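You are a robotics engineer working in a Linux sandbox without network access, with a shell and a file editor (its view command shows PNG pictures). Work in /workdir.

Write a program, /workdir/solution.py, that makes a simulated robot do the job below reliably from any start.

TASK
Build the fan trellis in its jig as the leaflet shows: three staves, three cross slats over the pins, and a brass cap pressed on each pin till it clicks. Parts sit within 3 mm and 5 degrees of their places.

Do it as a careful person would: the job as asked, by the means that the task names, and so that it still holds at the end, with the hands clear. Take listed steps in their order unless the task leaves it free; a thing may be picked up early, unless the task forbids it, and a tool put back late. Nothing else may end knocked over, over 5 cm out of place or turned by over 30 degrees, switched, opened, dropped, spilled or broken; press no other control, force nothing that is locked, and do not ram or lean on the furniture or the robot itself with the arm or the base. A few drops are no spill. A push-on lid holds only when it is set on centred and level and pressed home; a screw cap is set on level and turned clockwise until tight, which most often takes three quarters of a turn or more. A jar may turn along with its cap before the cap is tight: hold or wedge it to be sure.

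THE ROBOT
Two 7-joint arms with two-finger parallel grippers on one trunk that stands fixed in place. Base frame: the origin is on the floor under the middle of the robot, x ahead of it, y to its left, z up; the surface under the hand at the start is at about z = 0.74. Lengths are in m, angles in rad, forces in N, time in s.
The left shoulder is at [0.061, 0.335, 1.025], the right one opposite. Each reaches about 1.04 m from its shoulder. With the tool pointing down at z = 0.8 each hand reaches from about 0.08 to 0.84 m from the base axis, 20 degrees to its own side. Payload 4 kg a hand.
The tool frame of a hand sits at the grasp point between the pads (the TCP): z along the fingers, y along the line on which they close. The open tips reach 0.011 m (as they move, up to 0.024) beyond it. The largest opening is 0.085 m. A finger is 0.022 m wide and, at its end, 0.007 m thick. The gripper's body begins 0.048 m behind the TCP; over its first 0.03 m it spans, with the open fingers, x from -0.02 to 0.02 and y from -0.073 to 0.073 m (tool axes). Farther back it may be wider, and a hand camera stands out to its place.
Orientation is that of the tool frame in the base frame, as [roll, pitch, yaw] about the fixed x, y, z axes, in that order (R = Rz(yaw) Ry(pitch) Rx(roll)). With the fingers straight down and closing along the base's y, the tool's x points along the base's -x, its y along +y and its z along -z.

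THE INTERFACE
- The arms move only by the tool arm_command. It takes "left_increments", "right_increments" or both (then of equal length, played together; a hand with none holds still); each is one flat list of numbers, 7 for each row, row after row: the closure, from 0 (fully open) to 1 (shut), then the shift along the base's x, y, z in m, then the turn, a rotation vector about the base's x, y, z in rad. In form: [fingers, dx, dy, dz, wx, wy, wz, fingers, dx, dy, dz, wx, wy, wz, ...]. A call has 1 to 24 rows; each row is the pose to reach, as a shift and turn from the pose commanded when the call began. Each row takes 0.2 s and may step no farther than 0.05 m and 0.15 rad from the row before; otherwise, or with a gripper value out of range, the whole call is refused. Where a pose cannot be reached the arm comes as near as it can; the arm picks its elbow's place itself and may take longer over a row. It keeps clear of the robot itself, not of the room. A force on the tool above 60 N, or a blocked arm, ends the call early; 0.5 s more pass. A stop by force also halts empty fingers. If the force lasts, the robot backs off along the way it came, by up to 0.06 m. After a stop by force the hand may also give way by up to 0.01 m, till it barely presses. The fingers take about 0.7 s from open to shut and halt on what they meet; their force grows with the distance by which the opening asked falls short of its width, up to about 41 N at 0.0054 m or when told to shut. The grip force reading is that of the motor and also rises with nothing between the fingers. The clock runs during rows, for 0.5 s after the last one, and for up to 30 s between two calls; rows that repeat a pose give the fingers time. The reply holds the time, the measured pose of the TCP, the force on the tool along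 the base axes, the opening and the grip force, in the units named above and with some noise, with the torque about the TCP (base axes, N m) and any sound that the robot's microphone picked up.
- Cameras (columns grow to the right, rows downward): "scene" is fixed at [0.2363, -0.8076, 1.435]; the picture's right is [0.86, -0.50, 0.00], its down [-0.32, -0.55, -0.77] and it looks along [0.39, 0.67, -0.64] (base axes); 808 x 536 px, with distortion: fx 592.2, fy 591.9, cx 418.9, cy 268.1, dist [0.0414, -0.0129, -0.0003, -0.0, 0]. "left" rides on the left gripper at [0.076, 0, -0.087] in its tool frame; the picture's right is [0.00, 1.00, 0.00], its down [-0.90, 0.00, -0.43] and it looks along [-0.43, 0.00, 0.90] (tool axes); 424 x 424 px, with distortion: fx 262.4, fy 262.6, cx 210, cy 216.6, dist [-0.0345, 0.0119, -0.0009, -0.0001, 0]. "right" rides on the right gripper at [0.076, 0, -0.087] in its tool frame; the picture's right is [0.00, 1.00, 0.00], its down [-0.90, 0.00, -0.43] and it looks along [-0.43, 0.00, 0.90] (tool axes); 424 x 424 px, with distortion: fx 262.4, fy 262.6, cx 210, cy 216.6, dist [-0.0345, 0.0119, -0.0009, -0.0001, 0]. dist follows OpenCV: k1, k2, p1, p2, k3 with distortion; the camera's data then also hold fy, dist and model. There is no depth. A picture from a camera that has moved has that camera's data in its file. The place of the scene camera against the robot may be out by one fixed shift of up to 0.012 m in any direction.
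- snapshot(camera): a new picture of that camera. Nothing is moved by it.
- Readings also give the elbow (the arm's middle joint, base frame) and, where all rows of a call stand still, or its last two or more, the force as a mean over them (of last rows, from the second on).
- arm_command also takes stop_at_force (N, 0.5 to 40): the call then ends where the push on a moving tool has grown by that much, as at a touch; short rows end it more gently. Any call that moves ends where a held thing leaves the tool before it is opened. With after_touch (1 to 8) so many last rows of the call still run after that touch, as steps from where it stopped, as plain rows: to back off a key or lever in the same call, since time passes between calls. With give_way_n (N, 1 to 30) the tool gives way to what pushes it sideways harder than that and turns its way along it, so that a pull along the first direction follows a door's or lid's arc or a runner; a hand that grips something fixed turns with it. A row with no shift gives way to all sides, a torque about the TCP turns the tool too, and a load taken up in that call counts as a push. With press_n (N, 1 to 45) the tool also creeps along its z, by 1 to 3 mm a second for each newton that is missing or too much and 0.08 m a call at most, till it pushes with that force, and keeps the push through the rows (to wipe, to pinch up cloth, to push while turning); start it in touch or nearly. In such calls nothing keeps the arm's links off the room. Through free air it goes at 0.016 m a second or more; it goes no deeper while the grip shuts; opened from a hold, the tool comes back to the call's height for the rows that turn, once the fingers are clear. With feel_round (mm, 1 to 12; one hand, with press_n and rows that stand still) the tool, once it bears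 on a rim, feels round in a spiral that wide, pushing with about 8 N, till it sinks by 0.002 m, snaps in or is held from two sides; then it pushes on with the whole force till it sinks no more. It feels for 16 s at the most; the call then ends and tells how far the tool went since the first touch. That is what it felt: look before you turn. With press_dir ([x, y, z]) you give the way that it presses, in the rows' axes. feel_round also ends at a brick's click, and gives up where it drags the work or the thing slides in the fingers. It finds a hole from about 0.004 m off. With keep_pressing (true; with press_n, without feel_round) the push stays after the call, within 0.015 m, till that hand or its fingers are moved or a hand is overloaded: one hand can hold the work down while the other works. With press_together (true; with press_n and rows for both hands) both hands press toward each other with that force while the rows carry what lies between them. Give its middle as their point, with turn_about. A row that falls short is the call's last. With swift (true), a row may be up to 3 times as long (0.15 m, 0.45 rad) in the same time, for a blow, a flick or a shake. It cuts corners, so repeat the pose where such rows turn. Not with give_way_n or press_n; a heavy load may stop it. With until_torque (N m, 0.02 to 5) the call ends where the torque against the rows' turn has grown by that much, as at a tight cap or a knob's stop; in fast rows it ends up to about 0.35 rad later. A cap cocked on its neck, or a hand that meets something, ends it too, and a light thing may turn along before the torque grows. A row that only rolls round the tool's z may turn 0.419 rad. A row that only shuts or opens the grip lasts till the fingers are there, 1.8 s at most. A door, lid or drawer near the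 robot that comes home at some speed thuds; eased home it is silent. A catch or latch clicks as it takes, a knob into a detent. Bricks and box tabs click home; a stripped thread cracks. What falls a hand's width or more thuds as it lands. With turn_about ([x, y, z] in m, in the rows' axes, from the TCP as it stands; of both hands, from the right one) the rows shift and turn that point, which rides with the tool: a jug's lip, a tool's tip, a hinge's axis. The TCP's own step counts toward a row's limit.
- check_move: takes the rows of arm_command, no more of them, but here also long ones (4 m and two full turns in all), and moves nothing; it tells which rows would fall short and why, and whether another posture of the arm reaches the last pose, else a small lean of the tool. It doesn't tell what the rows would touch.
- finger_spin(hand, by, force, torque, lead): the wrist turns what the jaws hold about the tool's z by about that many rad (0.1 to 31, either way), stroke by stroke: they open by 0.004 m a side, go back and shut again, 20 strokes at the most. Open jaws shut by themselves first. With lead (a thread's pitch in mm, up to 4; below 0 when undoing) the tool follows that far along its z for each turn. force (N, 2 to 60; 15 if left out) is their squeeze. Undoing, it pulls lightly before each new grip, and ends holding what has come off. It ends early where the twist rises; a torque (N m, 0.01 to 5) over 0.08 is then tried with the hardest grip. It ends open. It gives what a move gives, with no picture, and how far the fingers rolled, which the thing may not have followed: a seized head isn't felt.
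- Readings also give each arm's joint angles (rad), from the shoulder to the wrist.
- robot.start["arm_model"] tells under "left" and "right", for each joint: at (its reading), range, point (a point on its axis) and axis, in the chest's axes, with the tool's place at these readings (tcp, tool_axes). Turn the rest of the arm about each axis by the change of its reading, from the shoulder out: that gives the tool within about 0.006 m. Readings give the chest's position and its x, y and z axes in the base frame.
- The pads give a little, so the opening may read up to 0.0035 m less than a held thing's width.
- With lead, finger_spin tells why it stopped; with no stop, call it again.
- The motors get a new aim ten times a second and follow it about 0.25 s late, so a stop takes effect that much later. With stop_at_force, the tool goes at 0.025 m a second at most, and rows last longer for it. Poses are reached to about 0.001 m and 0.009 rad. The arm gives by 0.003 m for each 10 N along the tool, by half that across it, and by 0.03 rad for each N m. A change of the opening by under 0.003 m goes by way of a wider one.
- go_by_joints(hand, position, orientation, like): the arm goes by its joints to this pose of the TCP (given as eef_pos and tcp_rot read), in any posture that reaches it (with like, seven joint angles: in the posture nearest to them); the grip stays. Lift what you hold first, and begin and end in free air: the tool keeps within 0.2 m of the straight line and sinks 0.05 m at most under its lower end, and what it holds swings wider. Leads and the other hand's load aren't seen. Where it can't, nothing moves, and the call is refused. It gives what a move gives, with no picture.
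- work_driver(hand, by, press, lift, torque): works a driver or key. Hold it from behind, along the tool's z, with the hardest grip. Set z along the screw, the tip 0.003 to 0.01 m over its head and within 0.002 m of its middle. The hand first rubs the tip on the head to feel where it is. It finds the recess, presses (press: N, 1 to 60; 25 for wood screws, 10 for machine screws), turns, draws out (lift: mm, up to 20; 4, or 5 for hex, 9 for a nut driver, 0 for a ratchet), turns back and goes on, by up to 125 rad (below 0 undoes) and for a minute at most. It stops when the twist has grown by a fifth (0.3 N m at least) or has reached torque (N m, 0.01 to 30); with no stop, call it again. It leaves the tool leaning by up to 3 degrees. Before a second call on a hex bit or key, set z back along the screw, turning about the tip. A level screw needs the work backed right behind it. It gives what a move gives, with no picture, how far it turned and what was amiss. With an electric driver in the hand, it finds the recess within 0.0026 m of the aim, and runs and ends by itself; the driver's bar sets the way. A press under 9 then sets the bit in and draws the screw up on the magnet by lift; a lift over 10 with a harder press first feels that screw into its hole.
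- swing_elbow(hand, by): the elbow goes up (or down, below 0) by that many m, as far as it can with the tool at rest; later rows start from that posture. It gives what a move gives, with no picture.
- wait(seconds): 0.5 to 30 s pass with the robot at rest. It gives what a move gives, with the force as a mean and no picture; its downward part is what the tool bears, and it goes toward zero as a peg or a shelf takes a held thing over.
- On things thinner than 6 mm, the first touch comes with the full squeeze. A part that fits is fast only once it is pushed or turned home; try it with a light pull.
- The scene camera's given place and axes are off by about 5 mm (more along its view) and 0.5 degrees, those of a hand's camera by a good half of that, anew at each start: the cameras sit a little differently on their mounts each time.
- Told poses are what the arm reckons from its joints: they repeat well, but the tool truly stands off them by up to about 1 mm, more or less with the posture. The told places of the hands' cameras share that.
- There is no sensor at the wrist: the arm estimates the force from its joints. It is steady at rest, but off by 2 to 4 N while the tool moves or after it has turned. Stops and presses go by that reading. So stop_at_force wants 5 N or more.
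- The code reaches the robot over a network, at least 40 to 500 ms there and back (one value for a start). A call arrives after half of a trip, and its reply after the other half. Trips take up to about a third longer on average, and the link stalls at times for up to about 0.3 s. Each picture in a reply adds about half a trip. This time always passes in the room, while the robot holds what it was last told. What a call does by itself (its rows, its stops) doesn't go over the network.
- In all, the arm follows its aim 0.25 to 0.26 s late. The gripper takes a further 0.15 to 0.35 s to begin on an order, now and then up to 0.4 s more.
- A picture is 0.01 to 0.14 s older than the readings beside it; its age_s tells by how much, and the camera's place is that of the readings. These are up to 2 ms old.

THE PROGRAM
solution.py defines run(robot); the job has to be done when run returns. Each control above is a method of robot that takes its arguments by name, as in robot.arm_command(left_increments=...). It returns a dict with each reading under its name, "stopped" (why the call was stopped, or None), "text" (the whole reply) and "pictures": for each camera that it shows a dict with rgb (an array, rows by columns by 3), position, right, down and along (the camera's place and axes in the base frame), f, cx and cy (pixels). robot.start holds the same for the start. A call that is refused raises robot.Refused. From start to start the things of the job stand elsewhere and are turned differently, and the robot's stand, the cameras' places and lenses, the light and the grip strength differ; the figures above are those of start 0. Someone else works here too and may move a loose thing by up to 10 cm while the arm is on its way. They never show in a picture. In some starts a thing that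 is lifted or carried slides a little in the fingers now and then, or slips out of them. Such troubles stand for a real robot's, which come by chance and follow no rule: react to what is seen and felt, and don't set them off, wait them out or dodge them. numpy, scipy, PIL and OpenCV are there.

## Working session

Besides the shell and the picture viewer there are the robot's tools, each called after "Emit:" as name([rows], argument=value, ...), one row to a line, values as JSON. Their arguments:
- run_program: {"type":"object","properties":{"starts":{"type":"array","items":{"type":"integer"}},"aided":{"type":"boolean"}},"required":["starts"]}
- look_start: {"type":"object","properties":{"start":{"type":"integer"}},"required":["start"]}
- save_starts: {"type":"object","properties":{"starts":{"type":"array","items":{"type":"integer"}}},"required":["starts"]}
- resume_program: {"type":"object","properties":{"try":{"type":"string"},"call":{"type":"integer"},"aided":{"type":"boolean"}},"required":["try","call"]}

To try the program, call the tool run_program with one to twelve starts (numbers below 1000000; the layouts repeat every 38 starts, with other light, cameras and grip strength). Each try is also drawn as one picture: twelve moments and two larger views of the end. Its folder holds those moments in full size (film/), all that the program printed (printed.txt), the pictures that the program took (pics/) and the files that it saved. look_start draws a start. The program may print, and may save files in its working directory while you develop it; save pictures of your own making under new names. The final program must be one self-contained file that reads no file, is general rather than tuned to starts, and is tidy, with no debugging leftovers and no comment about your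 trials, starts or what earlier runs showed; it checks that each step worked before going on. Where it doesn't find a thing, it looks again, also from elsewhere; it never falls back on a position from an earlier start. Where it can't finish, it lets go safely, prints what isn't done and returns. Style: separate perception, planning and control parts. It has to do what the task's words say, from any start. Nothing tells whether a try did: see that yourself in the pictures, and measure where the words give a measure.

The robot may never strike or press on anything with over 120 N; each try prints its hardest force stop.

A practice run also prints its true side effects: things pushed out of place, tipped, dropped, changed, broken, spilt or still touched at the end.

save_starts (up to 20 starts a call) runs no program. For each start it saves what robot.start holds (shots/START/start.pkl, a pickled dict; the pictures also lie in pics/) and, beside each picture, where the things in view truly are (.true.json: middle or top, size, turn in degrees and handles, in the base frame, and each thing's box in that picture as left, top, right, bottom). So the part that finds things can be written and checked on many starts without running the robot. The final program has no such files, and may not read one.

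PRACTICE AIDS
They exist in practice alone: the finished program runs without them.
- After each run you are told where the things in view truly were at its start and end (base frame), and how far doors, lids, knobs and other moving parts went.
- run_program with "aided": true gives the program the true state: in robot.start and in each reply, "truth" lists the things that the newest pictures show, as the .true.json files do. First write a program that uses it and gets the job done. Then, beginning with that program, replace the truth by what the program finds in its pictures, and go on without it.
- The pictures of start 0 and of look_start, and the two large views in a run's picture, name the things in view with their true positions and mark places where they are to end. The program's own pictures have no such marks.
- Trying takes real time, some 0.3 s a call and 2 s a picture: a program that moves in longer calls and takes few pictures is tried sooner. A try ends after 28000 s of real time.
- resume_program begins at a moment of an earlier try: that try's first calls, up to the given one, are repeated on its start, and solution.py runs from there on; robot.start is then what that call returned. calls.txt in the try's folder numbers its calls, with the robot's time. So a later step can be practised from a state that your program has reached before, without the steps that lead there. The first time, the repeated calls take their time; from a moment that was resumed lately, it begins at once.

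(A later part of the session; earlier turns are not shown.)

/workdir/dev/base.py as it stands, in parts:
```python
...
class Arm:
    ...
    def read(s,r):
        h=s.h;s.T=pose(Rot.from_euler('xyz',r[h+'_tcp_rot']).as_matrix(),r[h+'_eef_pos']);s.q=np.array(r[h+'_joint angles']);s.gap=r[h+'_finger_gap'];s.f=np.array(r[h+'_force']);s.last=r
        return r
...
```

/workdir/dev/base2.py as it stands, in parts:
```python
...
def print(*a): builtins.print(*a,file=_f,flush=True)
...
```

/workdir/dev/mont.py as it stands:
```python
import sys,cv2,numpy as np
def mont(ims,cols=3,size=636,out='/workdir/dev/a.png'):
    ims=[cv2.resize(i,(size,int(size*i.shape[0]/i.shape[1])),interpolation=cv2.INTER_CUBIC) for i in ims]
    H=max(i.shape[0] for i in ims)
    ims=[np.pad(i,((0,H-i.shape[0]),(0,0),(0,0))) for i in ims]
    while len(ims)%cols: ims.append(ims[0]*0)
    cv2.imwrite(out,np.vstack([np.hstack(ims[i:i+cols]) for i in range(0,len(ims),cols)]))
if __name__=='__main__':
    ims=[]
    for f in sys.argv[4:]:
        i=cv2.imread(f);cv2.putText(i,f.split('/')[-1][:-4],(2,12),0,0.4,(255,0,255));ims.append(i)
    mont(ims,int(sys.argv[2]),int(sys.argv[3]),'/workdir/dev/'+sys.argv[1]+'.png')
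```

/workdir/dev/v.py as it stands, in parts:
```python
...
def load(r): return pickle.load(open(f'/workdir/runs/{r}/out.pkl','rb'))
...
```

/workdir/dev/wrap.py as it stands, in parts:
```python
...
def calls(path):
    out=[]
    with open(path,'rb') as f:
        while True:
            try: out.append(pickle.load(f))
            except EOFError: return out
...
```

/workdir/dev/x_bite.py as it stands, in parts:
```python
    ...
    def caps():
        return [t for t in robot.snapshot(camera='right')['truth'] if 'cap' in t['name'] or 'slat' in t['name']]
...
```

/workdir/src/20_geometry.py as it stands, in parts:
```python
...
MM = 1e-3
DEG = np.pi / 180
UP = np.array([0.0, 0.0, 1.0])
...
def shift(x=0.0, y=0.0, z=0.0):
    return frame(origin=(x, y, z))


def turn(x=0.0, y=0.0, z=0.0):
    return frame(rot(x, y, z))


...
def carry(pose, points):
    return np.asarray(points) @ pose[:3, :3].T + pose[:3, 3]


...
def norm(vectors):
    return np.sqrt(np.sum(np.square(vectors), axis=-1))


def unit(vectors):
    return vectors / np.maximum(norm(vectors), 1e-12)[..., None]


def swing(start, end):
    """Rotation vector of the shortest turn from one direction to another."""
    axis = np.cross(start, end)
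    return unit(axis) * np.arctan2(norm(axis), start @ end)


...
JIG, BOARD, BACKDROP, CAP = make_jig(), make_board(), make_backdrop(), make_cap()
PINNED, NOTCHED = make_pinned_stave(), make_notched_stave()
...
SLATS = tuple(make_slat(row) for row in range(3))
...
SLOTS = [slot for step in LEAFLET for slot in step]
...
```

Emit:
run_program(starts=[223,224,225,226,227,228,229,230,231,232,233,234])

```text
start 223: the program ran to its end; ended at 806 s after 406 calls; force stops 0; side effects: none; picture: runs/040_start223/film.png
truly, at the start (base frame, m): white trellis jig middle [0.625, 0.04, 0.759], turned -90.0 degrees; pinned stave middle [0.66, 0.265, 0.764], turned 0.0 degrees; pinned stave middle [0.714, 0.393, 0.764], turned -14.0 degrees; notched stave middle [0.66, 0.325, 0.757], turned 0.0 degrees; short cross slat middle [0.702, -0.19, 0.761], turned -90.0 degrees; medium cross slat middle [0.703, -0.245, 0.761], turned -90.0 degrees; long cross slat middle [0.703, -0.3, 0.761], turned -90.0 degrees; brass dome cap middle [0.535, -0.421, 0.747], turned 16.0 degrees; brass dome cap middle [0.482, 0.034, 0.747], turned 174.0 degrees; brass dome cap middle [0.576, -0.346, 0.756], turned 68.0 degrees; brass dome cap middle [0.406, -0.245, 0.747], turned -107.0 degrees; brass dome cap middle [0.549, -0.206, 0.756], turned 163.0 degrees; brass dome cap middle [0.656, -0.333, 0.756], turned 106.0 degrees; trellis kit board middle [0.66, 0.04, 0.748], turned -90.0 degrees
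truly, at the end (base frame, m): white trellis jig middle [0.625, 0.04, 0.759], turned -90.0 degrees; pinned stave middle [0.682, 0.043, 0.776], turned -76.0 degrees; pinned stave middle [0.569, 0.043, 0.776], turned -104.0 degrees; notched stave middle [0.625, 0.038, 0.769], turned -90.0 degrees; short cross slat middle [0.625, 0.082, 0.777], turned -90.0 degrees; medium cross slat middle [0.625, 0.004, 0.777], turned -90.0 degrees; long cross slat middle [0.626, -0.074, 0.777], turned -90.0 degrees; brass dome cap middle [0.711, -0.074, 0.789], turned -54.0 degrees; brass dome cap middle [0.579, 0.082, 0.789], turned 139.0 degrees; brass dome cap middle [0.54, -0.074, 0.789], turned 103.0 degrees; brass dome cap middle [0.56, 0.004, 0.789], turned -93.0 degrees; brass dome cap middle [0.672, 0.081, 0.789], turned -168.0 degrees; brass dome cap middle [0.692, 0.004, 0.789], turned 61.0 degrees; trellis kit board middle [0.66, 0.04, 0.748], turned -90.0 degrees
The trellis is built, and all six caps have clicked home.

start 224: the program ran to its end; ended at 715 s after 405 calls; force stops 0; side effects: none; picture: runs/040_start224/film.png
truly, at the start (base frame, m): white trellis jig middle [0.473, -0.148, 0.757], turned 0.0 degrees; pinned stave middle [0.614, 0.198, 0.764], turned 0.0 degrees; pinned stave middle [0.66, 0.285, 0.764], turned 0.0 degrees; notched stave middle [0.77, 0.229, 0.757], turned 0.0 degrees; short cross slat middle [0.703, -0.29, 0.761], turned -90.0 degrees; medium cross slat middle [0.703, -0.345, 0.761], turned -90.0 degrees; long cross slat middle [0.703, -0.4, 0.761], turned -90.0 degrees; brass dome cap middle [0.6, -0.31, 0.756], turned -173.0 degrees; brass dome cap middle [0.519, -0.442, 0.756], turned 145.0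 degrees; brass dome cap middle [0.707, -0.234, 0.756], turned -78.0 degrees; brass dome cap middle [0.699, -0.477, 0.756], turned 58.0 degrees; brass dome cap middle [0.46, -0.483, 0.747], turned -32.0 degrees; brass dome cap middle [0.591, -0.448, 0.756], turned -57.0 degrees; trellis kit board middle [0.66, -0.06, 0.748], turned -90.0 degrees
truly, at the end (base frame, m): white trellis jig middle [0.473, -0.148, 0.757], turned 0.0 degrees; pinned stave middle [0.468, -0.091, 0.775], turned 15.0 degrees; pinned stave middle [0.469, -0.203, 0.775], turned -14.0 degrees; notched stave middle [0.474, -0.148, 0.768], turned 0.0 degrees; short cross slat middle [0.43, -0.147, 0.774], turned -180.0 degrees; medium cross slat middle [0.507, -0.147, 0.777], turned 0.0 degrees; long cross slat middle [0.585, -0.145, 0.781], turned 0.0 degrees; brass dome cap middle [0.429, -0.101, 0.785], turned -136.0 degrees; brass dome cap middle [0.43, -0.194, 0.786], turned -169.0 degrees; brass dome cap middle [0.506, -0.081, 0.789], turned -79.0 degrees; brass dome cap middle [0.584, -0.061, 0.793], turned 103.0 degrees; brass dome cap middle [0.585, -0.232, 0.793], turned -16.0 degrees; brass dome cap middle [0.507, -0.213, 0.789], turned -9.0 degrees; trellis kit board middle [0.66, -0.06, 0.748], turned -90.0 degrees
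The trellis is built, and all six caps have clicked home.

start 225: the program ran to its end; ended at 922 s after 475 calls; force stops 0; side effects: none; picture: runs/040_start225/film.png
truly, at the start (base frame, m): white trellis jig middle [0.56, 0.027, 0.759], turned 31.0 degrees; pinned stave middle [0.727, 0.4, 0.764], turned 4.0 degrees; pinned stave middle [0.66, 0.335, 0.764], turned 0.0 degrees; notched stave middle [0.66, 0.275, 0.757], turned 0.0 degrees; short cross slat middle [0.702, -0.24, 0.761], turned -90.0 degrees; medium cross slat middle [0.702, -0.295, 0.761], turned -90.0 degrees; long cross slat middle [0.702, -0.35, 0.761], turned -90.0 degrees; brass dome cap middle [0.448, -0.45, 0.747], turned 25.0 degrees; brass dome cap middle [0.528, -0.385, 0.756], turned 129.0 degrees; brass dome cap middle [0.49, -0.413, 0.747], turned -51.0 degrees; brass dome cap middle [0.652, -0.414, 0.756], turned 56.0 degrees; brass dome cap middle [0.396, -0.315, 0.747], turned 53.0 degrees; brass dome cap middle [0.565, -0.209, 0.756], turned 138.0 degrees; trellis kit board middle [0.66, -0.01, 0.748], turned -90.0 degrees
truly, at the end (base frame, m): white trellis jig middle [0.561, 0.027, 0.759], turned 31.0 degrees; pinned stave middle [0.588, -0.022, 0.776], turned 17.0 degrees; pinned stave middle [0.53, 0.074, 0.776], turned 45.0 degrees; notched stave middle [0.563, 0.028, 0.769], turned 31.0 degrees; short cross slat middle [0.526, 0.006, 0.777], turned -149.0 degrees; medium cross slat middle [0.592, 0.046, 0.777], turned 31.0 degrees; long cross slat middle [0.659, 0.087, 0.777], turned -149.0 degrees; brass dome cap middle [0.703, 0.014, 0.789], turned -35.0 degrees; brass dome cap middle [0.558, 0.103, 0.789], turned 159.0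 degrees; brass dome cap middle [0.614, 0.16, 0.789], turned -157.0 degrees; brass dome cap middle [0.626, -0.01, 0.789], turned 105.0 degrees; brass dome cap middle [0.55, -0.034, 0.789], turned 100.0 degrees; brass dome cap middle [0.502, 0.046, 0.789], turned 155.0 degrees; trellis kit board middle [0.66, -0.01, 0.748], turned -90.0 degrees
notched stave: the notched stave has been moved
The trellis is built, and all six caps have clicked home.

start 226: the program ran to its end; ended at 910 s after 470 calls; force stops 0; side effects: none; picture: runs/040_start226/film.png
truly, at the start (base frame, m): white trellis jig middle [0.535, -0.016, 0.758], turned 14.0 degrees; pinned stave middle [0.71, 0.165, 0.764], turned 0.0 degrees; pinned stave middle [0.71, 0.285, 0.764], turned 0.0 degrees; notched stave middle [0.71, 0.225, 0.757], turned 0.0 degrees; short cross slat middle [0.753, -0.29, 0.761], turned -90.0 degrees; medium cross slat middle [0.753, -0.345, 0.761], turned -90.0 degrees; long cross slat middle [0.753, -0.4, 0.761], turned -90.0 degrees; brass dome cap middle [0.687, -0.473, 0.756], turned 69.0 degrees; brass dome cap middle [0.511, -0.343, 0.747], turned 122.0 degrees; brass dome cap middle [0.83, -0.451, 0.756], turned 169.0 degrees; brass dome cap middle [0.497, -0.224, 0.747], turned -147.0 degrees; brass dome cap middle [0.465, -0.259, 0.747], turned 79.0 degrees; brass dome cap middle [0.54, -0.27, 0.747], turned 2.0 degrees
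truly, at the end (base frame, m): white trellis jig middle [0.535, -0.015, 0.758], turned 14.0 degrees; pinned stave middle [0.518, 0.038, 0.775], turned 28.0 degrees; pinned stave middle [0.545, -0.07, 0.776], turned 0.0 degrees; notched stave middle [0.536, -0.015, 0.769], turned 14.0 degrees; short cross slat middle [0.493, -0.026, 0.775], turned -166.0 degrees; medium cross slat middle [0.568, -0.007, 0.778], turned 14.0 degrees; long cross slat middle [0.644, 0.011, 0.781], turned 14.0 degrees; brass dome cap middle [0.623, 0.094, 0.792], turned 105.0 degrees; brass dome cap middle [0.584, -0.07, 0.79], turned 137.0 degrees; brass dome cap middle [0.664, -0.07, 0.794], turned -142.0 degrees; brass dome cap middle [0.482, 0.02, 0.786], turned -121.0 degrees; brass dome cap middle [0.552, 0.057, 0.789], turned 104.0 degrees; brass dome cap middle [0.504, -0.07, 0.787], turned 16.0 degrees; trellis kit board middle [0.71, -0.06, 0.748], turned -90.0 degrees
right cap of the short slat: the cap is not where it was
right cap of the short slat: the left arm was stopped: stopped in row 1 (left hand): the held thing left the tool; the commanded pose is now the measured one
The trellis is built, and all six caps have clicked home.

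start 227: the program ran to its end; ended at 712 s after 402 calls; force stops 0; side effects: none; picture: runs/040_start227/film.png
truly, at the start (base frame, m): white trellis jig middle [0.698, 0.107, 0.759], turned -96.0 degrees; pinned stave middle [0.71, 0.315, 0.764], turned 0.0 degrees; pinned stave middle [0.692, 0.518, 0.763], turned -149.0 degrees; notched stave middle [0.71, 0.375, 0.757], turned 0.0 degrees; short cross slat middle [0.753, -0.14, 0.761], turned -90.0 degrees; medium cross slat middle [0.753, -0.195, 0.761], turned -90.0 degrees; long cross slat middle [0.753, -0.25, 0.761], turned -90.0 degrees; brass dome cap middle [0.506, -0.07, 0.747], turned -152.0 degrees; brass dome cap middle [0.487, -0.221, 0.747], turned 18.0 degrees; brass dome cap middle [0.711, -0.34, 0.747], turned 107.0 degrees; brass dome cap middle [0.654, -0.318, 0.756], turned 44.0 degrees; brass dome cap middle [0.65, -0.356, 0.747], turned -64.0 degrees; brass dome cap middle [0.655, -0.106, 0.756], turned -44.0 degrees; trellis kit board middle [0.71, 0.09, 0.748], turned -90.0 degrees
truly, at the end (base frame, m): white trellis jig middle [0.698, 0.107, 0.759], turned -96.0 degrees; pinned stave middle [0.755, 0.104, 0.776], turned -82.0 degrees; pinned stave middle [0.643, 0.116, 0.776], turned -110.0 degrees; notched stave middle [0.698, 0.106, 0.769], turned -96.0 degrees; short cross slat middle [0.703, 0.148, 0.777], turned -96.0 degrees; medium cross slat middle [0.695, 0.072, 0.777], turned -96.0 degrees; long cross slat middle [0.686, -0.005, 0.777], turned -96.0 degrees; brass dome cap middle [0.749, 0.144, 0.789], turned -126.0 degrees; brass dome cap middle [0.629, 0.079, 0.789], turned 46.0 degrees; brass dome cap middle [0.601, 0.004, 0.789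], turned 127.0 degrees; brass dome cap middle [0.76, 0.065, 0.789], turned 37.0 degrees; brass dome cap middle [0.771, -0.014, 0.789], turned -68.0 degrees; brass dome cap middle [0.657, 0.154, 0.789], turned -38.0 degrees; trellis kit board middle [0.71, 0.09, 0.748], turned -90.0 degrees
The trellis is built, and all six caps have clicked home.

start 228: the program ran to its end; ended at 893 s after 502 calls; force stops 0; side effects: none; picture: runs/040_start228/film.png
truly, at the start (base frame, m): white trellis jig middle [0.587, -0.062, 0.759], turned 81.0 degrees; pinned stave middle [0.66, 0.165, 0.764], turned 0.0 degrees; pinned stave middle [0.66, 0.285, 0.764], turned 0.0 degrees; notched stave middle [0.66, 0.225, 0.757], turned 0.0 degrees; short cross slat middle [0.703, -0.29, 0.761], turned -90.0 degrees; medium cross slat middle [0.703, -0.345, 0.761], turned -90.0 degrees; long cross slat middle [0.703, -0.4, 0.761], turned -90.0 degrees; brass dome cap middle [0.769, -0.189, 0.756], turned 23.0 degrees; brass dome cap middle [0.768, -0.434, 0.756], turned -15.0 degrees; brass dome cap middle [0.524, -0.499, 0.747], turned -39.0 degrees; brass dome cap middle [0.434, -0.349, 0.747], turned 129.0 degrees; brass dome cap middle [0.448, -0.454, 0.747], turned 103.0 degrees; brass dome cap middle [0.481, -0.33, 0.747], turned -36.0 degrees; trellis kit board middle [0.66, -0.06, 0.748], turned -90.0 degrees
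truly, at the end (base frame, m): white trellis jig middle [0.587, -0.061, 0.759], turned 81.0 degrees; pinned stave middle [0.532, -0.054, 0.776], turned 95.0 degrees; pinned stave middle [0.643, -0.073, 0.776], turned 67.0 degrees; notched stave middle [0.588, -0.059, 0.769], turned 80.0 degrees; short cross slat middle [0.58, -0.102, 0.777], turned -99.0 degrees; medium cross slat middle [0.594, -0.025, 0.777], turned -100.0 degrees; long cross slat middle [0.606, 0.052, 0.777], turned -99.0 degrees; brass dome cap middle [0.627, -0.109, 0.789], turned 51.0 degrees; brass dome cap middle [0.659, -0.036, 0.789], turned -159.0 degrees; brass dome cap middle [0.691, 0.038, 0.789], turned 89.0 degrees; brass dome cap middle [0.529, -0.014, 0.789], turned 147.0 degrees; brass dome cap middle [0.522, 0.066, 0.789], turned 159.0 degrees; brass dome cap middle [0.535, -0.094, 0.789], turned -16.0 degrees; trellis kit board middle [0.66, -0.06, 0.748], turned -90.0 degrees
right cap of the medium slat: the right arm was stopped: stopped in row 17 (right hand): the held thing left the tool; the commanded pose is now the measured one
right cap of the medium slat: the cap has been moved
The trellis is built, and all six caps have clicked home.

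start 229: the program ran to its end; ended at 966 s after 523 calls; force stops 0; side effects: none; picture: runs/040_start229/film.png
truly, at the start (base frame, m): white trellis jig middle [0.632, 0.058, 0.759], turned -84.0 degrees; pinned stave middle [0.648, 0.455, 0.764], turned -1.0 degrees; pinned stave middle [0.66, 0.385, 0.764], turned 0.0 degrees; notched stave middle [0.66, 0.325, 0.757], turned 0.0 degrees; short cross slat middle [0.703, -0.19, 0.761], turned -90.0 degrees; medium cross slat middle [0.703, -0.245, 0.761], turned -90.0 degrees; long cross slat middle [0.703, -0.3, 0.761], turned -90.0 degrees; brass dome cap middle [0.571, -0.393, 0.747], turned -98.0 degrees; brass dome cap middle [0.345, -0.105, 0.747], turned 43.0 degrees; brass dome cap middle [0.451, -0.151, 0.747], turned -146.0 degrees; brass dome cap middle [0.551, -0.346, 0.756], turned -63.0 degrees; brass dome cap middle [0.749, -0.367, 0.756], turned 110.0 degrees; brass dome cap middle [0.698, -0.151, 0.756], turned 151.0 degrees; trellis kit board middle [0.66, 0.04, 0.748], turned -90.0 degrees
truly, at the end (base frame, m): white trellis jig middle [0.633, 0.058, 0.759], turned -84.0 degrees; pinned stave middle [0.577, 0.055, 0.776], turned -98.0 degrees; pinned stave middle [0.689, 0.066, 0.776], turned -70.0 degrees; notched stave middle [0.633, 0.056, 0.769], turned -84.0 degrees; short cross slat middle [0.629, 0.099, 0.777], turned -84.0 degrees; medium cross slat middle [0.637, 0.022, 0.777], turned -84.0 degrees; long cross slat middle [0.646, -0.055, 0.777], turned -84.0 degrees; brass dome cap middle [0.73, -0.046, 0.789], turned 122.0 degrees; brass dome cap middle [0.571, 0.016, 0.789], turned 82.0 degrees; brass dome cap middle [0.675, 0.104, 0.789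], turned -131.0 degrees; brass dome cap middle [0.561, -0.064, 0.789], turned -30.0 degrees; brass dome cap middle [0.703, 0.029, 0.789], turned 127.0 degrees; brass dome cap middle [0.582, 0.095, 0.789], turned -174.0 degrees; trellis kit board middle [0.66, 0.04, 0.748], turned -90.0 degrees
notched stave: the notched stave has been moved
left cap of the long slat: the right arm was stopped: stopped in row 8 (right hand): the held thing left the tool; the commanded pose is now the measured one
The trellis is built, and all six caps have clicked home.

start 230: the program ran to its end; ended at 808 s after 422 calls; force stops 0; side effects: none; picture: runs/040_start230/film.png
truly, at the start (base frame, m): white trellis jig middle [0.579, 0.111, 0.759], turned 5.0 degrees; pinned stave middle [0.66, 0.265, 0.764], turned 0.0 degrees; pinned stave middle [0.615, 0.469, 0.763], turned -43.0 degrees; notched stave middle [0.66, 0.325, 0.757], turned 0.0 degrees; short cross slat middle [0.702, -0.19, 0.761], turned -90.0 degrees; medium cross slat middle [0.702, -0.245, 0.761], turned -90.0 degrees; long cross slat middle [0.702, -0.3, 0.761], turned -90.0 degrees; brass dome cap middle [0.424, -0.188, 0.747], turned 167.0 degrees; brass dome cap middle [0.522, -0.292, 0.756], turned 179.0 degrees; brass dome cap middle [0.808, -0.392, 0.747], turned -41.0 degrees; brass dome cap middle [0.417, -0.268, 0.747], turned 143.0 degrees; brass dome cap middle [0.555, -0.205, 0.756], turned -100.0 degrees; brass dome cap middle [0.445, -0.136, 0.747], turned -151.0 degrees; trellis kit board middle [0.66, 0.04, 0.748], turned -90.0 degrees
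truly, at the end (base frame, m): white trellis jig middle [0.579, 0.111, 0.759], turned 6.0 degrees; pinned stave middle [0.572, 0.167, 0.776], turned 19.0 degrees; pinned stave middle [0.583, 0.054, 0.776], turned -9.0 degrees; notched stave middle [0.582, 0.111, 0.769], turned 6.0 degrees; short cross slat middle [0.539, 0.107, 0.777], turned 6.0 degrees; medium cross slat middle [0.616, 0.114, 0.777], turned -175.0 degrees; long cross slat middle [0.693, 0.122, 0.777], turned 6.0 degrees; brass dome cap middle [0.623, 0.048, 0.789], turned -154.0 degrees; brass dome cap middle [0.61, 0.18, 0.789], turned 160.0 degrees; brass dome cap middle [0.685, 0.207, 0.789], turned 99.0 degrees; brass dome cap middle [0.702, 0.036, 0.789], turned 161.0 degrees; brass dome cap middle [0.534, 0.153, 0.789], turned -93.0 degrees; brass dome cap middle [0.543, 0.06, 0.789], turned -135.0 degrees; trellis kit board middle [0.66, 0.04, 0.748], turned -90.0 degrees
The trellis is built, and all six caps have clicked home.

start 231: the program ran to its end; ended at 1085 s after 532 calls; force stops 0; side effects: none; picture: runs/040_start231/film.png
truly, at the start (base frame, m): white trellis jig middle [0.485, 0.046, 0.758], turned 144.0 degrees; pinned stave middle [0.66, 0.265, 0.764], turned 0.0 degrees; pinned stave middle [0.569, 0.365, 0.764], turned 3.0 degrees; notched stave middle [0.66, 0.325, 0.757], turned 0.0 degrees; short cross slat middle [0.702, -0.19, 0.761], turned -90.0 degrees; medium cross slat middle [0.702, -0.245, 0.761], turned -90.0 degrees; long cross slat middle [0.702, -0.3, 0.761], turned -90.0 degrees; brass dome cap middle [0.516, -0.342, 0.756], turned 115.0 degrees; brass dome cap middle [0.788, -0.127, 0.756], turned 25.0 degrees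; brass dome cap middle [0.508, -0.419, 0.747], turned 173.0 degrees; brass dome cap middle [0.73, -0.418, 0.747], turned 179.0 degrees; brass dome cap middle [0.615, -0.344, 0.756], turned 38.0 degrees; brass dome cap middle [0.631, -0.379, 0.756], turned -175.0 degrees; trellis kit board middle [0.66, 0.04, 0.748], turned -90.0 degrees
truly, at the end (base frame, m): white trellis jig middle [0.482, 0.047, 0.758], turned 143.0 degrees; pinned stave middle [0.517, 0.091, 0.777], turned 129.0 degrees; pinned stave middle [0.45, 0.0, 0.774], turned 157.0 degrees; notched stave middle [0.48, 0.048, 0.769], turned 143.0 degrees; short cross slat middle [0.514, 0.023, 0.778], turned -36.0 degrees; medium cross slat middle [0.452, 0.068, 0.775], turned -36.0 degrees; long cross slat middle [0.389, 0.115, 0.773], turned -36.0 degrees; brass dome cap middle [0.541, 0.06, 0.79], turned 163.0 degrees; brass dome cap middle [0.487, -0.015, 0.788], turned 75.0 degrees; brass dome cap middle [0.339, 0.046, 0.782], turned -150.0 degrees; brass dome cap middle [0.44, 0.184, 0.786], turned -121.0 degrees; brass dome cap middle [0.413, 0.016, 0.785], turned 110.0 degrees; brass dome cap middle [0.491, 0.122, 0.788], turned -115.0 degrees; trellis kit board middle [0.66, 0.04, 0.748], turned -90.0 degrees
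long slat: the part does not sit right in the fingers
left cap of the short slat: the right arm was stopped: stopped in row 13 (right hand): the held thing left the tool; the commanded pose is now the measured one
The trellis is built, and all six caps have clicked home.

start 232: the program ran to its end; ended at 1118 s after 551 calls; force stops 0; side effects: none; picture: runs/040_start232/film.png
truly, at the start (base frame, m): white trellis jig middle [0.59, 0.03, 0.759], turned -34.0 degrees; pinned stave middle [0.616, 0.424, 0.764], turned 4.0 degrees; pinned stave middle [0.66, 0.385, 0.764], turned 0.0 degrees; notched stave middle [0.66, 0.325, 0.757], turned 0.0 degrees; short cross slat middle [0.703, -0.19, 0.761], turned -90.0 degrees; medium cross slat middle [0.703, -0.245, 0.761], turned -90.0 degrees; long cross slat middle [0.703, -0.3, 0.761], turned -90.0 degrees; brass dome cap middle [0.46, -0.324, 0.747], turned 97.0 degrees; brass dome cap middle [0.543, -0.342, 0.756], turned 173.0 degrees; brass dome cap middle [0.532, -0.194, 0.756], turned 144.0 degrees; brass dome cap middle [0.522, -0.408, 0.747], turned 134.0 degrees; brass dome cap middle [0.737, -0.369, 0.756], turned -99.0 degrees; brass dome cap middle [0.33, -0.113, 0.747], turned -13.0 degrees; trellis kit board middle [0.66, 0.04, 0.748], turned -90.0 degrees
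truly, at the end (base frame, m): white trellis jig middle [0.591, 0.03, 0.759], turned -34.0 degrees; pinned stave middle [0.558, -0.015, 0.776], turned -48.0 degrees; pinned stave middle [0.621, 0.078, 0.776], turned -20.0 degrees; notched stave middle [0.592, 0.029, 0.769], turned -34.0 degrees; short cross slat middle [0.558, 0.053, 0.777], turned -34.0 degrees; medium cross slat middle [0.622, 0.009, 0.777], turned -34.0 degrees; long cross slat middle [0.686, -0.035, 0.777], turned -34.0 degrees; brass dome cap middle [0.659, 0.064, 0.789], turned -163.0 degrees; brass dome cap middle [0.584, -0.045, 0.789], turned -174.0 degrees; brass dome cap middle [0.531, 0.015, 0.789], turned 152.0 degrees; brass dome cap middle [0.734, 0.036, 0.789], turned -90.0 degrees; brass dome cap middle [0.637, -0.105, 0.789], turned -99.0 degrees; brass dome cap middle [0.584, 0.092, 0.789], turned 18.0 degrees; trellis kit board middle [0.66, 0.04, 0.748], turned -90.0 degrees
left cap of the short slat: the cap has been moved
left cap of the long slat: the right arm was stopped: stopped in row 7 (right hand): the held thing left the tool; the commanded pose is now the measured one
The trellis is built, and all six caps have clicked home.

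start 233: the program ran to its end; ended at 822 s after 425 calls; force stops 0; side effects: none; picture: runs/040_start233/film.png
truly, at the start (base frame, m): white trellis jig middle [0.581, 0.029, 0.759], turned -170.0 degrees; pinned stave middle [0.616, 0.239, 0.764], turned 12.0 degrees; pinned stave middle [0.66, 0.385, 0.764], turned 0.0 degrees; notched stave middle [0.66, 0.325, 0.757], turned 0.0 degrees; short cross slat middle [0.703, -0.19, 0.761], turned -90.0 degrees; medium cross slat middle [0.703, -0.245, 0.761], turned -90.0 degrees; long cross slat middle [0.703, -0.3, 0.761], turned -90.0 degrees; brass dome cap middle [0.634, -0.154, 0.756], turned 81.0 degrees; brass dome cap middle [0.483, -0.153, 0.747], turned -97.0 degrees; brass dome cap middle [0.575, -0.177, 0.756], turned 26.0 degrees; brass dome cap middle [0.328, -0.102, 0.747], turned -1.0 degrees; brass dome cap middle [0.775, -0.339, 0.756], turned 80.0 degrees; brass dome cap middle [0.649, -0.359, 0.756], turned 140.0 degrees; trellis kit board middle [0.66, 0.04, 0.748], turned -90.0 degrees; silver flecked pothos middle [0.947, -0.484, 0.838], turned 90.0 degrees
truly, at the end (base frame, m): white trellis jig middle [0.581, 0.029, 0.759], turned -170.0 degrees; pinned stave middle [0.574, 0.086, 0.776], turned 176.0 degrees; pinned stave middle [0.593, -0.026, 0.776], turned -156.0 degrees; notched stave middle [0.579, 0.029, 0.769], turned -170.0 degrees; short cross slat middle [0.622, 0.036, 0.777], turned 10.0 degrees; medium cross slat middle [0.545, 0.023, 0.777], turned -170.0 degrees; long cross slat middle [0.469, 0.009, 0.777], turned 10.0 degrees; brass dome cap middle [0.614, 0.083, 0.789], turned 96.0 degrees; brass dome cap middle [0.534, 0.088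, 0.789], turned 131.0 degrees; brass dome cap middle [0.63, -0.01, 0.789], turned 58.0 degrees; brass dome cap middle [0.557, -0.042, 0.789], turned 11.0 degrees; brass dome cap middle [0.484, -0.075, 0.789], turned 98.0 degrees; brass dome cap middle [0.454, 0.094, 0.789], turned -175.0 degrees; trellis kit board middle [0.66, 0.04, 0.748], turned -90.0 degrees
The trellis is built, and all six caps have clicked home.

start 234: the program ran to its end; ended at 780 s after 404 calls; force stops 0; side effects: none; picture: runs/040_start234/film.png
truly, at the start (base frame, m): white trellis jig middle [0.601, -0.009, 0.759], turned 116.0 degrees; pinned stave middle [0.71, 0.215, 0.764], turned 0.0 degrees; pinned stave middle [0.71, 0.335, 0.764], turned 0.0 degrees; notched stave middle [0.71, 0.275, 0.757], turned 0.0 degrees; short cross slat middle [0.752, -0.24, 0.761], turned -90.0 degrees; medium cross slat middle [0.752, -0.295, 0.761], turned -90.0 degrees; long cross slat middle [0.752, -0.35, 0.761], turned -90.0 degrees; brass dome cap middle [0.599, -0.389, 0.756], turned 125.0 degrees; brass dome cap middle [0.563, -0.448, 0.747], turned 131.0 degrees; brass dome cap middle [0.688, -0.418, 0.756], turned -4.0 degrees; brass dome cap middle [0.477, -0.256, 0.747], turned 15.0 degrees; brass dome cap middle [0.542, -0.343, 0.747], turned -136.0 degrees; brass dome cap middle [0.841, -0.179, 0.756], turned 121.0 degrees; trellis kit board middle [0.71, -0.01, 0.748], turned -90.0 degrees
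truly, at the end (base frame, m): white trellis jig middle [0.602, -0.009, 0.759], turned 116.0 degrees; pinned stave middle [0.552, -0.035, 0.776], turned 130.0 degrees; pinned stave middle [0.653, 0.014, 0.776], turned 102.0 degrees; notched stave middle [0.601, -0.006, 0.769], turned 116.0 degrees; short cross slat middle [0.62, -0.045, 0.777], turned -64.0 degrees; medium cross slat middle [0.586, 0.024, 0.777], turned -65.0 degrees; long cross slat middle [0.552, 0.094, 0.777], turned -64.0 degrees; brass dome cap middle [0.645, 0.054, 0.789], turned 165.0 degrees; brass dome cap middle [0.475, 0.057, 0.789], turned -88.0 degrees; brass dome cap middle [0.628, 0.132, 0.789], turned 62.0 degrees; brass dome cap middle [0.577, -0.066, 0.789], turned 25.0 degrees; brass dome cap middle [0.526, -0.005, 0.789], turned -96.0 degrees; brass dome cap middle [0.662, -0.025, 0.789], turned 152.0 degrees; trellis kit board middle [0.71, -0.01, 0.748], turned -90.0 degrees
The trellis is built, and all six caps have clicked home.
```

```bash
cd /workdir; cat dev/meas.py; ls runs/040_start231 runs/040_start231/film | head -40; cat dev/showc.py; cat dev/cl.py
```

```text
# rows: start | jig x y yaw | 2 pinned, notched, 3 slats (x y yaw) | 6 caps (x y), mm
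exec(open('/workdir/dev/v.py').read())
for line in sys.stdin:
    v=np.array(line.replace('|',' ').split(),float)
    if not len(v):continue
    J=shift(v[1]*MM,v[2]*MM)@turn(z=v[3]*DEG);P=v[4:22].reshape(6,3);K=v[22:].reshape(6,2);d=[];a=[]
    for shape,p in list(zip((PINNED,PINNED,NOTCHED,*SLATS),P))+[(CAP,k) for k in K]:
        S=min((J@s.local for s in SLOTS if s.shape is shape),key=lambda S:norm(S[:2,3]-p[:2]*MM));d.append(norm(S[:2,3]/MM-p[:2]))
        if shape is not CAP:m=180 if shape in SLATS else 360;a.append(abs((heading_of(S)/DEG-p[2]+90*(shape in SLATS)+m/2)%m-m/2))
    print(int(v[0]),'worst mm %.1f deg %.0f'%(max(d),max(a)),np.round(d,1))
runs/040_start231:
calls.txt
film
film.png
pics
printed.txt
solution.py

runs/040_start231/film:
00_0s.png
01_40s.png
02_64s.png
03_131s.png
04_191s.png
05_270s.png
06_335s.png
07_472s.png
08_652s.png
09_850s.png
10_946s.png
11_1085s.png
# showc.py RUN n... : pictures of a clean run by call number
import sys,glob,cv2
sys.path.insert(0,'/workdir/dev');from mont import mont
d='/workdir/runs/'+sys.argv[1]
S=[int(l.split()[0]) for l in open(d+'/calls.txt') if 'snapshot' in l]
P=sorted([p for p in glob.glob(d+'/pics/*.png') if not p.split('/')[-1].startswith('000')],key=lambda p:int(p.split('/')[-1].split('_')[0]))
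print(len(S),len(P))
M=dict(zip(S,P));ims=[]
for n in sys.argv[2:]:
    i=cv2.imread(M[int(n)]);cv2.putText(i,n+' '+M[int(n)].split('/')[-1],(2,14),0,0.5,(255,0,255));ims.append(i)
mont(ims,4,424)
# cl.py RUN from to : raw calls
exec(open('/workdir/dev/v.py').read())
C=calls(rundir(sys.argv[1])+'/calls.pkl')
for a,b in zip(sys.argv[2::2],sys.argv[3::2]):
  for n in range(int(a),int(b)+1):
    name,kw,r=C[n]
    if name=='snapshot':continue
    h=kw.get('hand') or [k for k in kw if 'incr' in k][0].split('_')[0]
    if isinstance(r,str):print(n,name,{k:np.round(v,2) if k!='hand' else v for k,v in kw.items()},r);continue
    print(n,name[:3],h[0],len(kw.get(h+'_increments',[]))//7,(np.array(r[h+'_eef_pos'])*1e3).round(),np.array(r[h+'_tcp_rot']),'q',np.array(r[h+'_joint angles']),'F',np.array(r[h+'_force']).round(),r['stopped'] or '',r.get('heard') or '',r['text'].split('\n')[0][:150] if 'short' in r['text'] or 'reach' in r['text'] else '')
```

View /workdir/runs/040_start231/film.png

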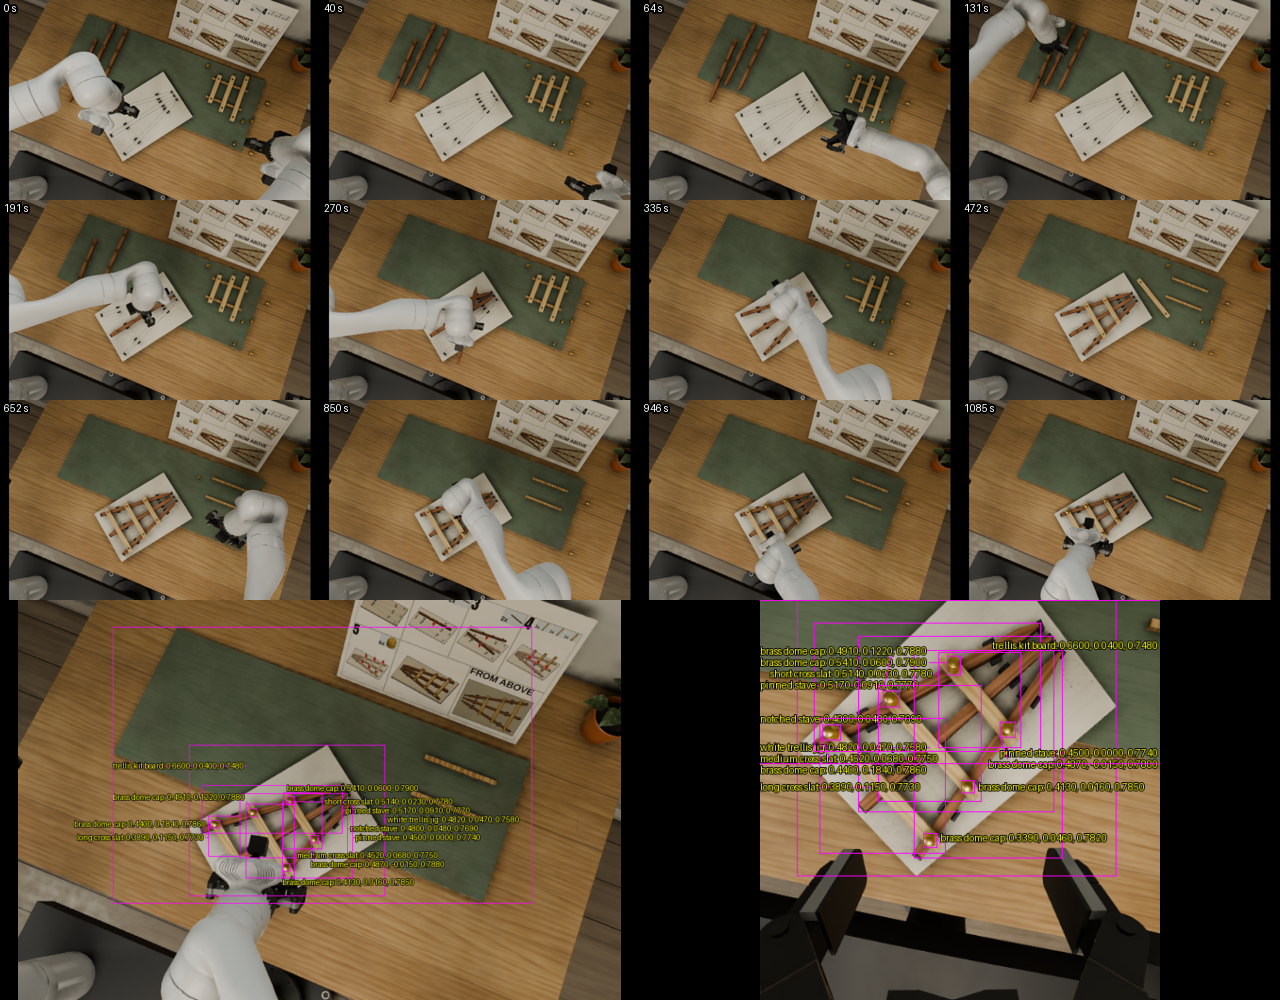

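```bash
cd /workdir; python dev/meas.py <<'EOF'
223 | 625 40 -90 | 682 43 -76 569 43 -104 625 38 -90 625 82 -90 625 4 -90 626 -74 -90 | 711 -74 579 82 540 -74 560 4 672 81 692 4
224 | 473 -148 0 | 468 -91 15 469 -203 -14 474 -148 0 430 -147 -180 507 -147 0 585 -145 0 | 429 -101 430 -194 506 -81 584 -61 585 -232 507 -213
225 | 561 27 31 | 588 -22 17 530 74 45 563 28 31 526 6 -149 592 46 31 659 87 -149 | 703 14 558 103 614 160 626 -10 550 -34 502 46
226 | 535 -15 14 | 518 38 28 545 -70 0 536 -15 14 493 -26 -166 568 -7 14 644 11 14 | 623 94 584 -70 664 -70 482 20 552 57 504 -70
227 | 698 107 -96 | 755 104 -82 643 116 -110 698 106 -96 703 148 -96 695 72 -96 686 -5 -96 | 749 144 629 79 601 4 760 65 771 -14 657 154
228 | 587 -61 81 | 532 -54 95 643 -73 67 588 -59 80 580 -102 -99 594 -25 -100 606 52 -99 | 627 -109 659 -36 691 38 529 -14 522 66 535 -94
229 | 633 58 -84 | 577 55 -98 689 66 -70 633 56 -84 629 99 -84 637 22 -84 646 -55 -84 | 730 -46 571 16 675 104 561 -64 703 29 582 95
230 | 579 111 6 | 572 167 19 583 54 -9 582 111 6 539 107 6 616 114 -175 693 122 6 | 623 48 610 180 685 207 702 36 534 153 543 60
231 | 482 47 143 | 517 91 129 450 0 157 480 48 143 514 23 -36 452 68 -36 389 115 -36 | 541 60 487 -15 339 46 440 184 413 16 491 122
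232 | 591 30 -34 | 558 -15 -48 621 78 -20 592 29 -34 558 53 -34 622 9 -34 686 -35 -34 | 659 64 584 -45 531 15 734 36 637 -105 584 92
233 | 581 29 -170 | 574 86 176 593 -26 -156 579 29 -170 622 36 10 545 23 -170 469 9 10 | 614 83 534 88 630 -10 557 -42 484 -75 454 94
234 | 602 -9 116 | 552 -35 130 653 14 102 601 -6 116 620 -45 -64 586 24 -65 552 94 -64 | 645 54 475 57 628 132 577 -66 526 -5 662 -25
EOF
```

```text
223 worst mm 1.1 deg 0 [0.9 0.6 0.  0.7 0.4 1.  0.7 1.  0.3 1.  0.5 1.1]
224 worst mm 3.6 deg 1 [2.6 2.  1.  2.  2.6 3.6 2.8 1.8 3.5 3.4 2.4 2.5]
225 worst mm 1.5 deg 0 [0.5 0.1 0.3 0.5 0.3 1.3 1.5 0.8 1.4 0.8 0.4 0.5]
226 worst mm 2.5 deg 0 [1.4 1.3 1.1 2.2 2.4 2.2 2.4 2.2 2.2 1.7 2.5 2.2]
227 worst mm 1.5 deg 0 [0.9 1.  1.  0.7 1.4 1.4 0.9 1.3 1.5 1.1 1.3 1.5]
228 worst mm 1.9 deg 1 [1.2 1.1 0.7 0.6 1.3 1.2 0.4 1.3 1.9 1.7 1.8 0.7]
229 worst mm 1.1 deg 0 [0.5 0.4 0.2 0.3 0.3 1.1 0.5 1.1 0.1 1.  0.7 0.9]
230 worst mm 2.2 deg 1 [1.4 0.9 1.  1.1 1.2 1.1 1.5 1.8 1.7 2.2 0.9 0.4]
231 worst mm 2.3 deg 1 [1.  0.6 0.5 1.3 1.3 2.1 2.1 0.1 1.6 2.3 0.3 1.7]
232 worst mm 1.4 deg 0 [0.6 0.6 0.7 1.2 1.1 1.4 1.  0.3 0.6 1.3 0.9 1.2]
233 worst mm 1.2 deg 0 [1.2 0.2 0.3 0.4 0.4 0.3 1.  0.4 0.4 0.4 0.5 0.8]
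234 worst mm 1.4 deg 1 [1.  0.9 1.2 1.1 0.3 0.6 1.4 1.  1.4 1.3 0.8 0.7]
```

```bash
cd /workdir; cat dev/probe.py; tail -3 runs/040_start224/calls.txt; python - <<'EOF'
exec(open('/workdir/dev/v.py').read())
C=calls('/workdir/runs/039_start221/calls.pkl')
T=[c[2].get('truth') for c in C if c[0]=='snapshot'][-1]
for t in T[:5]:print(t)
EOF
```

```text
def run(robot):
    s=robot.start
    print({k:v for k,v in s.items() if k.startswith('right') and 'joint' not in k and 'elbow' not in k or k in('heard','stopped')})
    robot.snapshot(camera='scene');robot.snapshot(camera='right')
    raise RuntimeError("probe only")
403 712.9 s arm_command
404 714.8 s arm_command
405 714.9 s snapshot
{'name': 'white trellis jig', 'centre': [0.675, 0.09, 0.759], 'size': [0.34, 0.23, 0.019], 'yaw': -90.0, 'tilt': 0, 'foot_top_z': [0.749, 0.768]}
{'name': 'pinned stave', 'centre': [0.732, 0.093, 0.776], 'size': [0.3, 0.014, 0.03], 'yaw': -76.0, 'tilt': 0, 'foot_top_z': [0.761, 0.791]}
{'name': 'pinned stave', 'centre': [0.619, 0.093, 0.776], 'size': [0.3, 0.014, 0.03], 'yaw': -104.0, 'tilt': 0, 'foot_top_z': [0.761, 0.791]}
{'name': 'notched stave', 'centre': [0.676, 0.088, 0.769], 'size': [0.3, 0.014, 0.017], 'yaw': -90.0, 'tilt': 0, 'foot_top_z': [0.761, 0.778]}
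{'name': 'short cross slat', 'centre': [0.675, 0.132, 0.777], 'size': [0.018, 0.129, 0.008], 'yaw': -90.0, 'tilt': 0, 'foot_top_z': [0.773, 0.781]}
```

View /workdir/runs/040_start224/film.png

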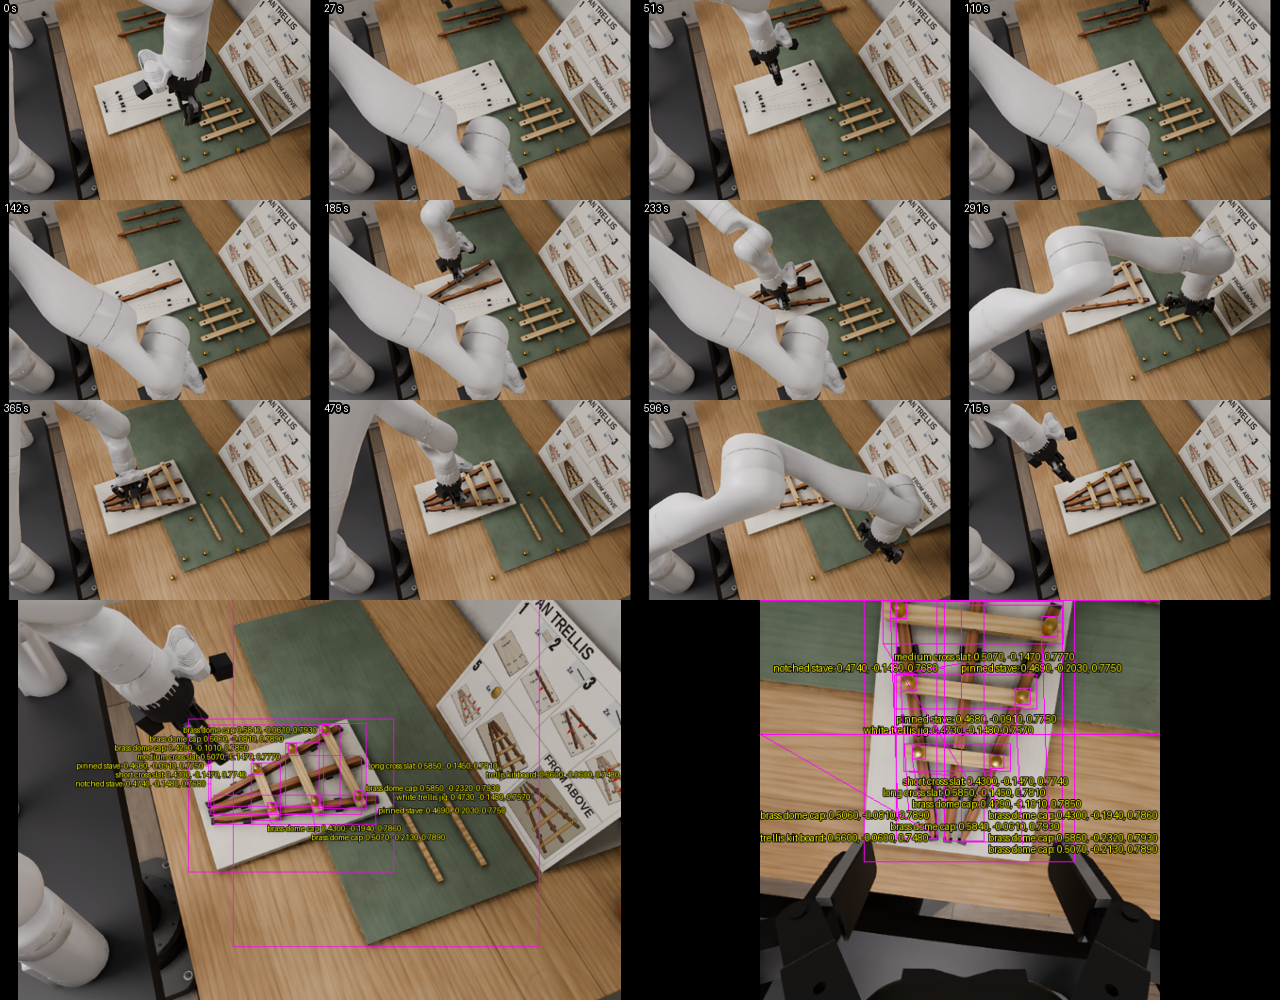

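```bash
cd /workdir; cat > dev/meas3.py <<'EOF'
# as meas.py, with heights; the jig's tilt is taken from the plane of the caps. Gives the worst error for the told yaw and over its rounding range
exec(open('/workdir/dev/v.py').read())
for line in sys.stdin:
    v=np.array(line.replace('|',' ').split(),float)
    if not len(v):continue
    P=v[5:23].reshape(6,3)*MM;K=v[23:].reshape(6,3)*MM
    c=np.linalg.lstsq(np.c_[K[:,:2],np.ones(6)],K[:,2],rcond=None)[0];n=unit(np.r_[-c[:2],1])
    for dy in (-.5,0,.5):
        J=shift(*v[1:4]*MM)@turn(*swing(UP,n))@turn(z=(v[4]+dy)*DEG)@shift(z=2.5*MM)
        d=[min(norm(carry(J@s.local,UP*{PINNED:.009,NOTCHED:.0025}.get(shape,0))-p) for s in SLOTS if s.shape is shape)/MM for shape,p in list(zip((PINNED,PINNED,NOTCHED,*SLATS),P))+[(CAP,k) for k in K]]
        print(int(v[0]),'tilt %.1f yaw %+.1f worst %.1f'%(np.arccos(n[2])/DEG,dy,max(d)),np.round(d,1))
EOF
python dev/meas3.py <<'EOF'
224 | 473 -148 757 0 | 468 -91 775 469 -203 775 474 -148 768 430 -147 774 507 -147 777 585 -145 781 | 429 -101 785 430 -194 786 506 -81 789 584 -61 793 585 -232 793 507 -213 789
226 | 535 -15 758 14 | 518 38 775 545 -70 776 536 -15 769 493 -26 775 568 -7 778 644 11 781 | 623 94 792 584 -70 790 664 -70 794 482 20 786 552 57 789 504 -70 787
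231 | 482 47 758 143 | 517 91 777 450 0 774 480 48 769 514 23 778 452 68 775 389 115 773 | 541 60 790 487 -15 788 339 46 782 440 184 786 413 16 785 491 122 788
EOF
python - <<'EOF'
import json,glob
for s in (34,72,110,148,186,224):
    for f in glob.glob(f'/workdir/shots/{s}/pics/*scene.true.json'):
        T=json.load(open(f));T=T if isinstance(T,list) else T.get('things',T)
        print(s,[t for t in T if 'jig' in str(t.get('name'))] if isinstance(T,list) else str(T)[:400])
EOF
```

```text
224 tilt 2.8 yaw -0.5 worst 4.1 [2.4 1.4 0.5 1.2 1.9 4.1 1.7 1.  2.8 3.4 2.3 1.3]
224 tilt 2.8 yaw +0.0 worst 3.1 [2.  1.6 0.5 1.4 1.7 3.1 1.4 1.2 2.1 2.2 1.4 1.3]
224 tilt 2.8 yaw +0.5 worst 2.2 [1.6 1.8 0.5 1.7 1.6 2.2 1.2 1.5 1.5 1.1 1.2 1.6]
226 tilt 2.5 yaw -0.5 worst 1.8 [1.4 0.3 0.7 1.8 1.6 1.1 1.6 0.8 1.5 1.  1.8 0.6]
226 tilt 2.5 yaw +0.0 worst 1.7 [1.1 0.5 0.7 1.6 1.6 1.7 1.5 0.9 0.9 0.6 1.3 1. ]
226 tilt 2.5 yaw +0.5 worst 2.6 [0.9 1.  0.7 1.5 1.8 2.6 2.2 1.4 1.6 0.4 1.1 1.5]
231 tilt 2.3 yaw -0.5 worst 2.8 [1.  1.3 0.2 1.1 1.3 2.4 1.5 1.8 2.8 2.4 1.4 1.3]
231 tilt 2.3 yaw +0.0 worst 1.6 [0.5 0.9 0.2 0.9 1.  1.5 1.  1.3 1.6 1.2 0.9 0.7]
231 tilt 2.3 yaw +0.5 worst 0.8 [0.4 0.4 0.2 0.7 0.7 0.8 0.8 0.8 0.6 0.7 0.8 0.5]
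34 [{'name': 'white trellis jig', 'centre': [0.473, -0.148, 0.757], 'size': [0.34, 0.23, 0.019], 'yaw': 0.0, 'tilt': 3, 'foot_top_z': [0.74, 0.775], 'box': [245, 233, 489, 387]}]
```

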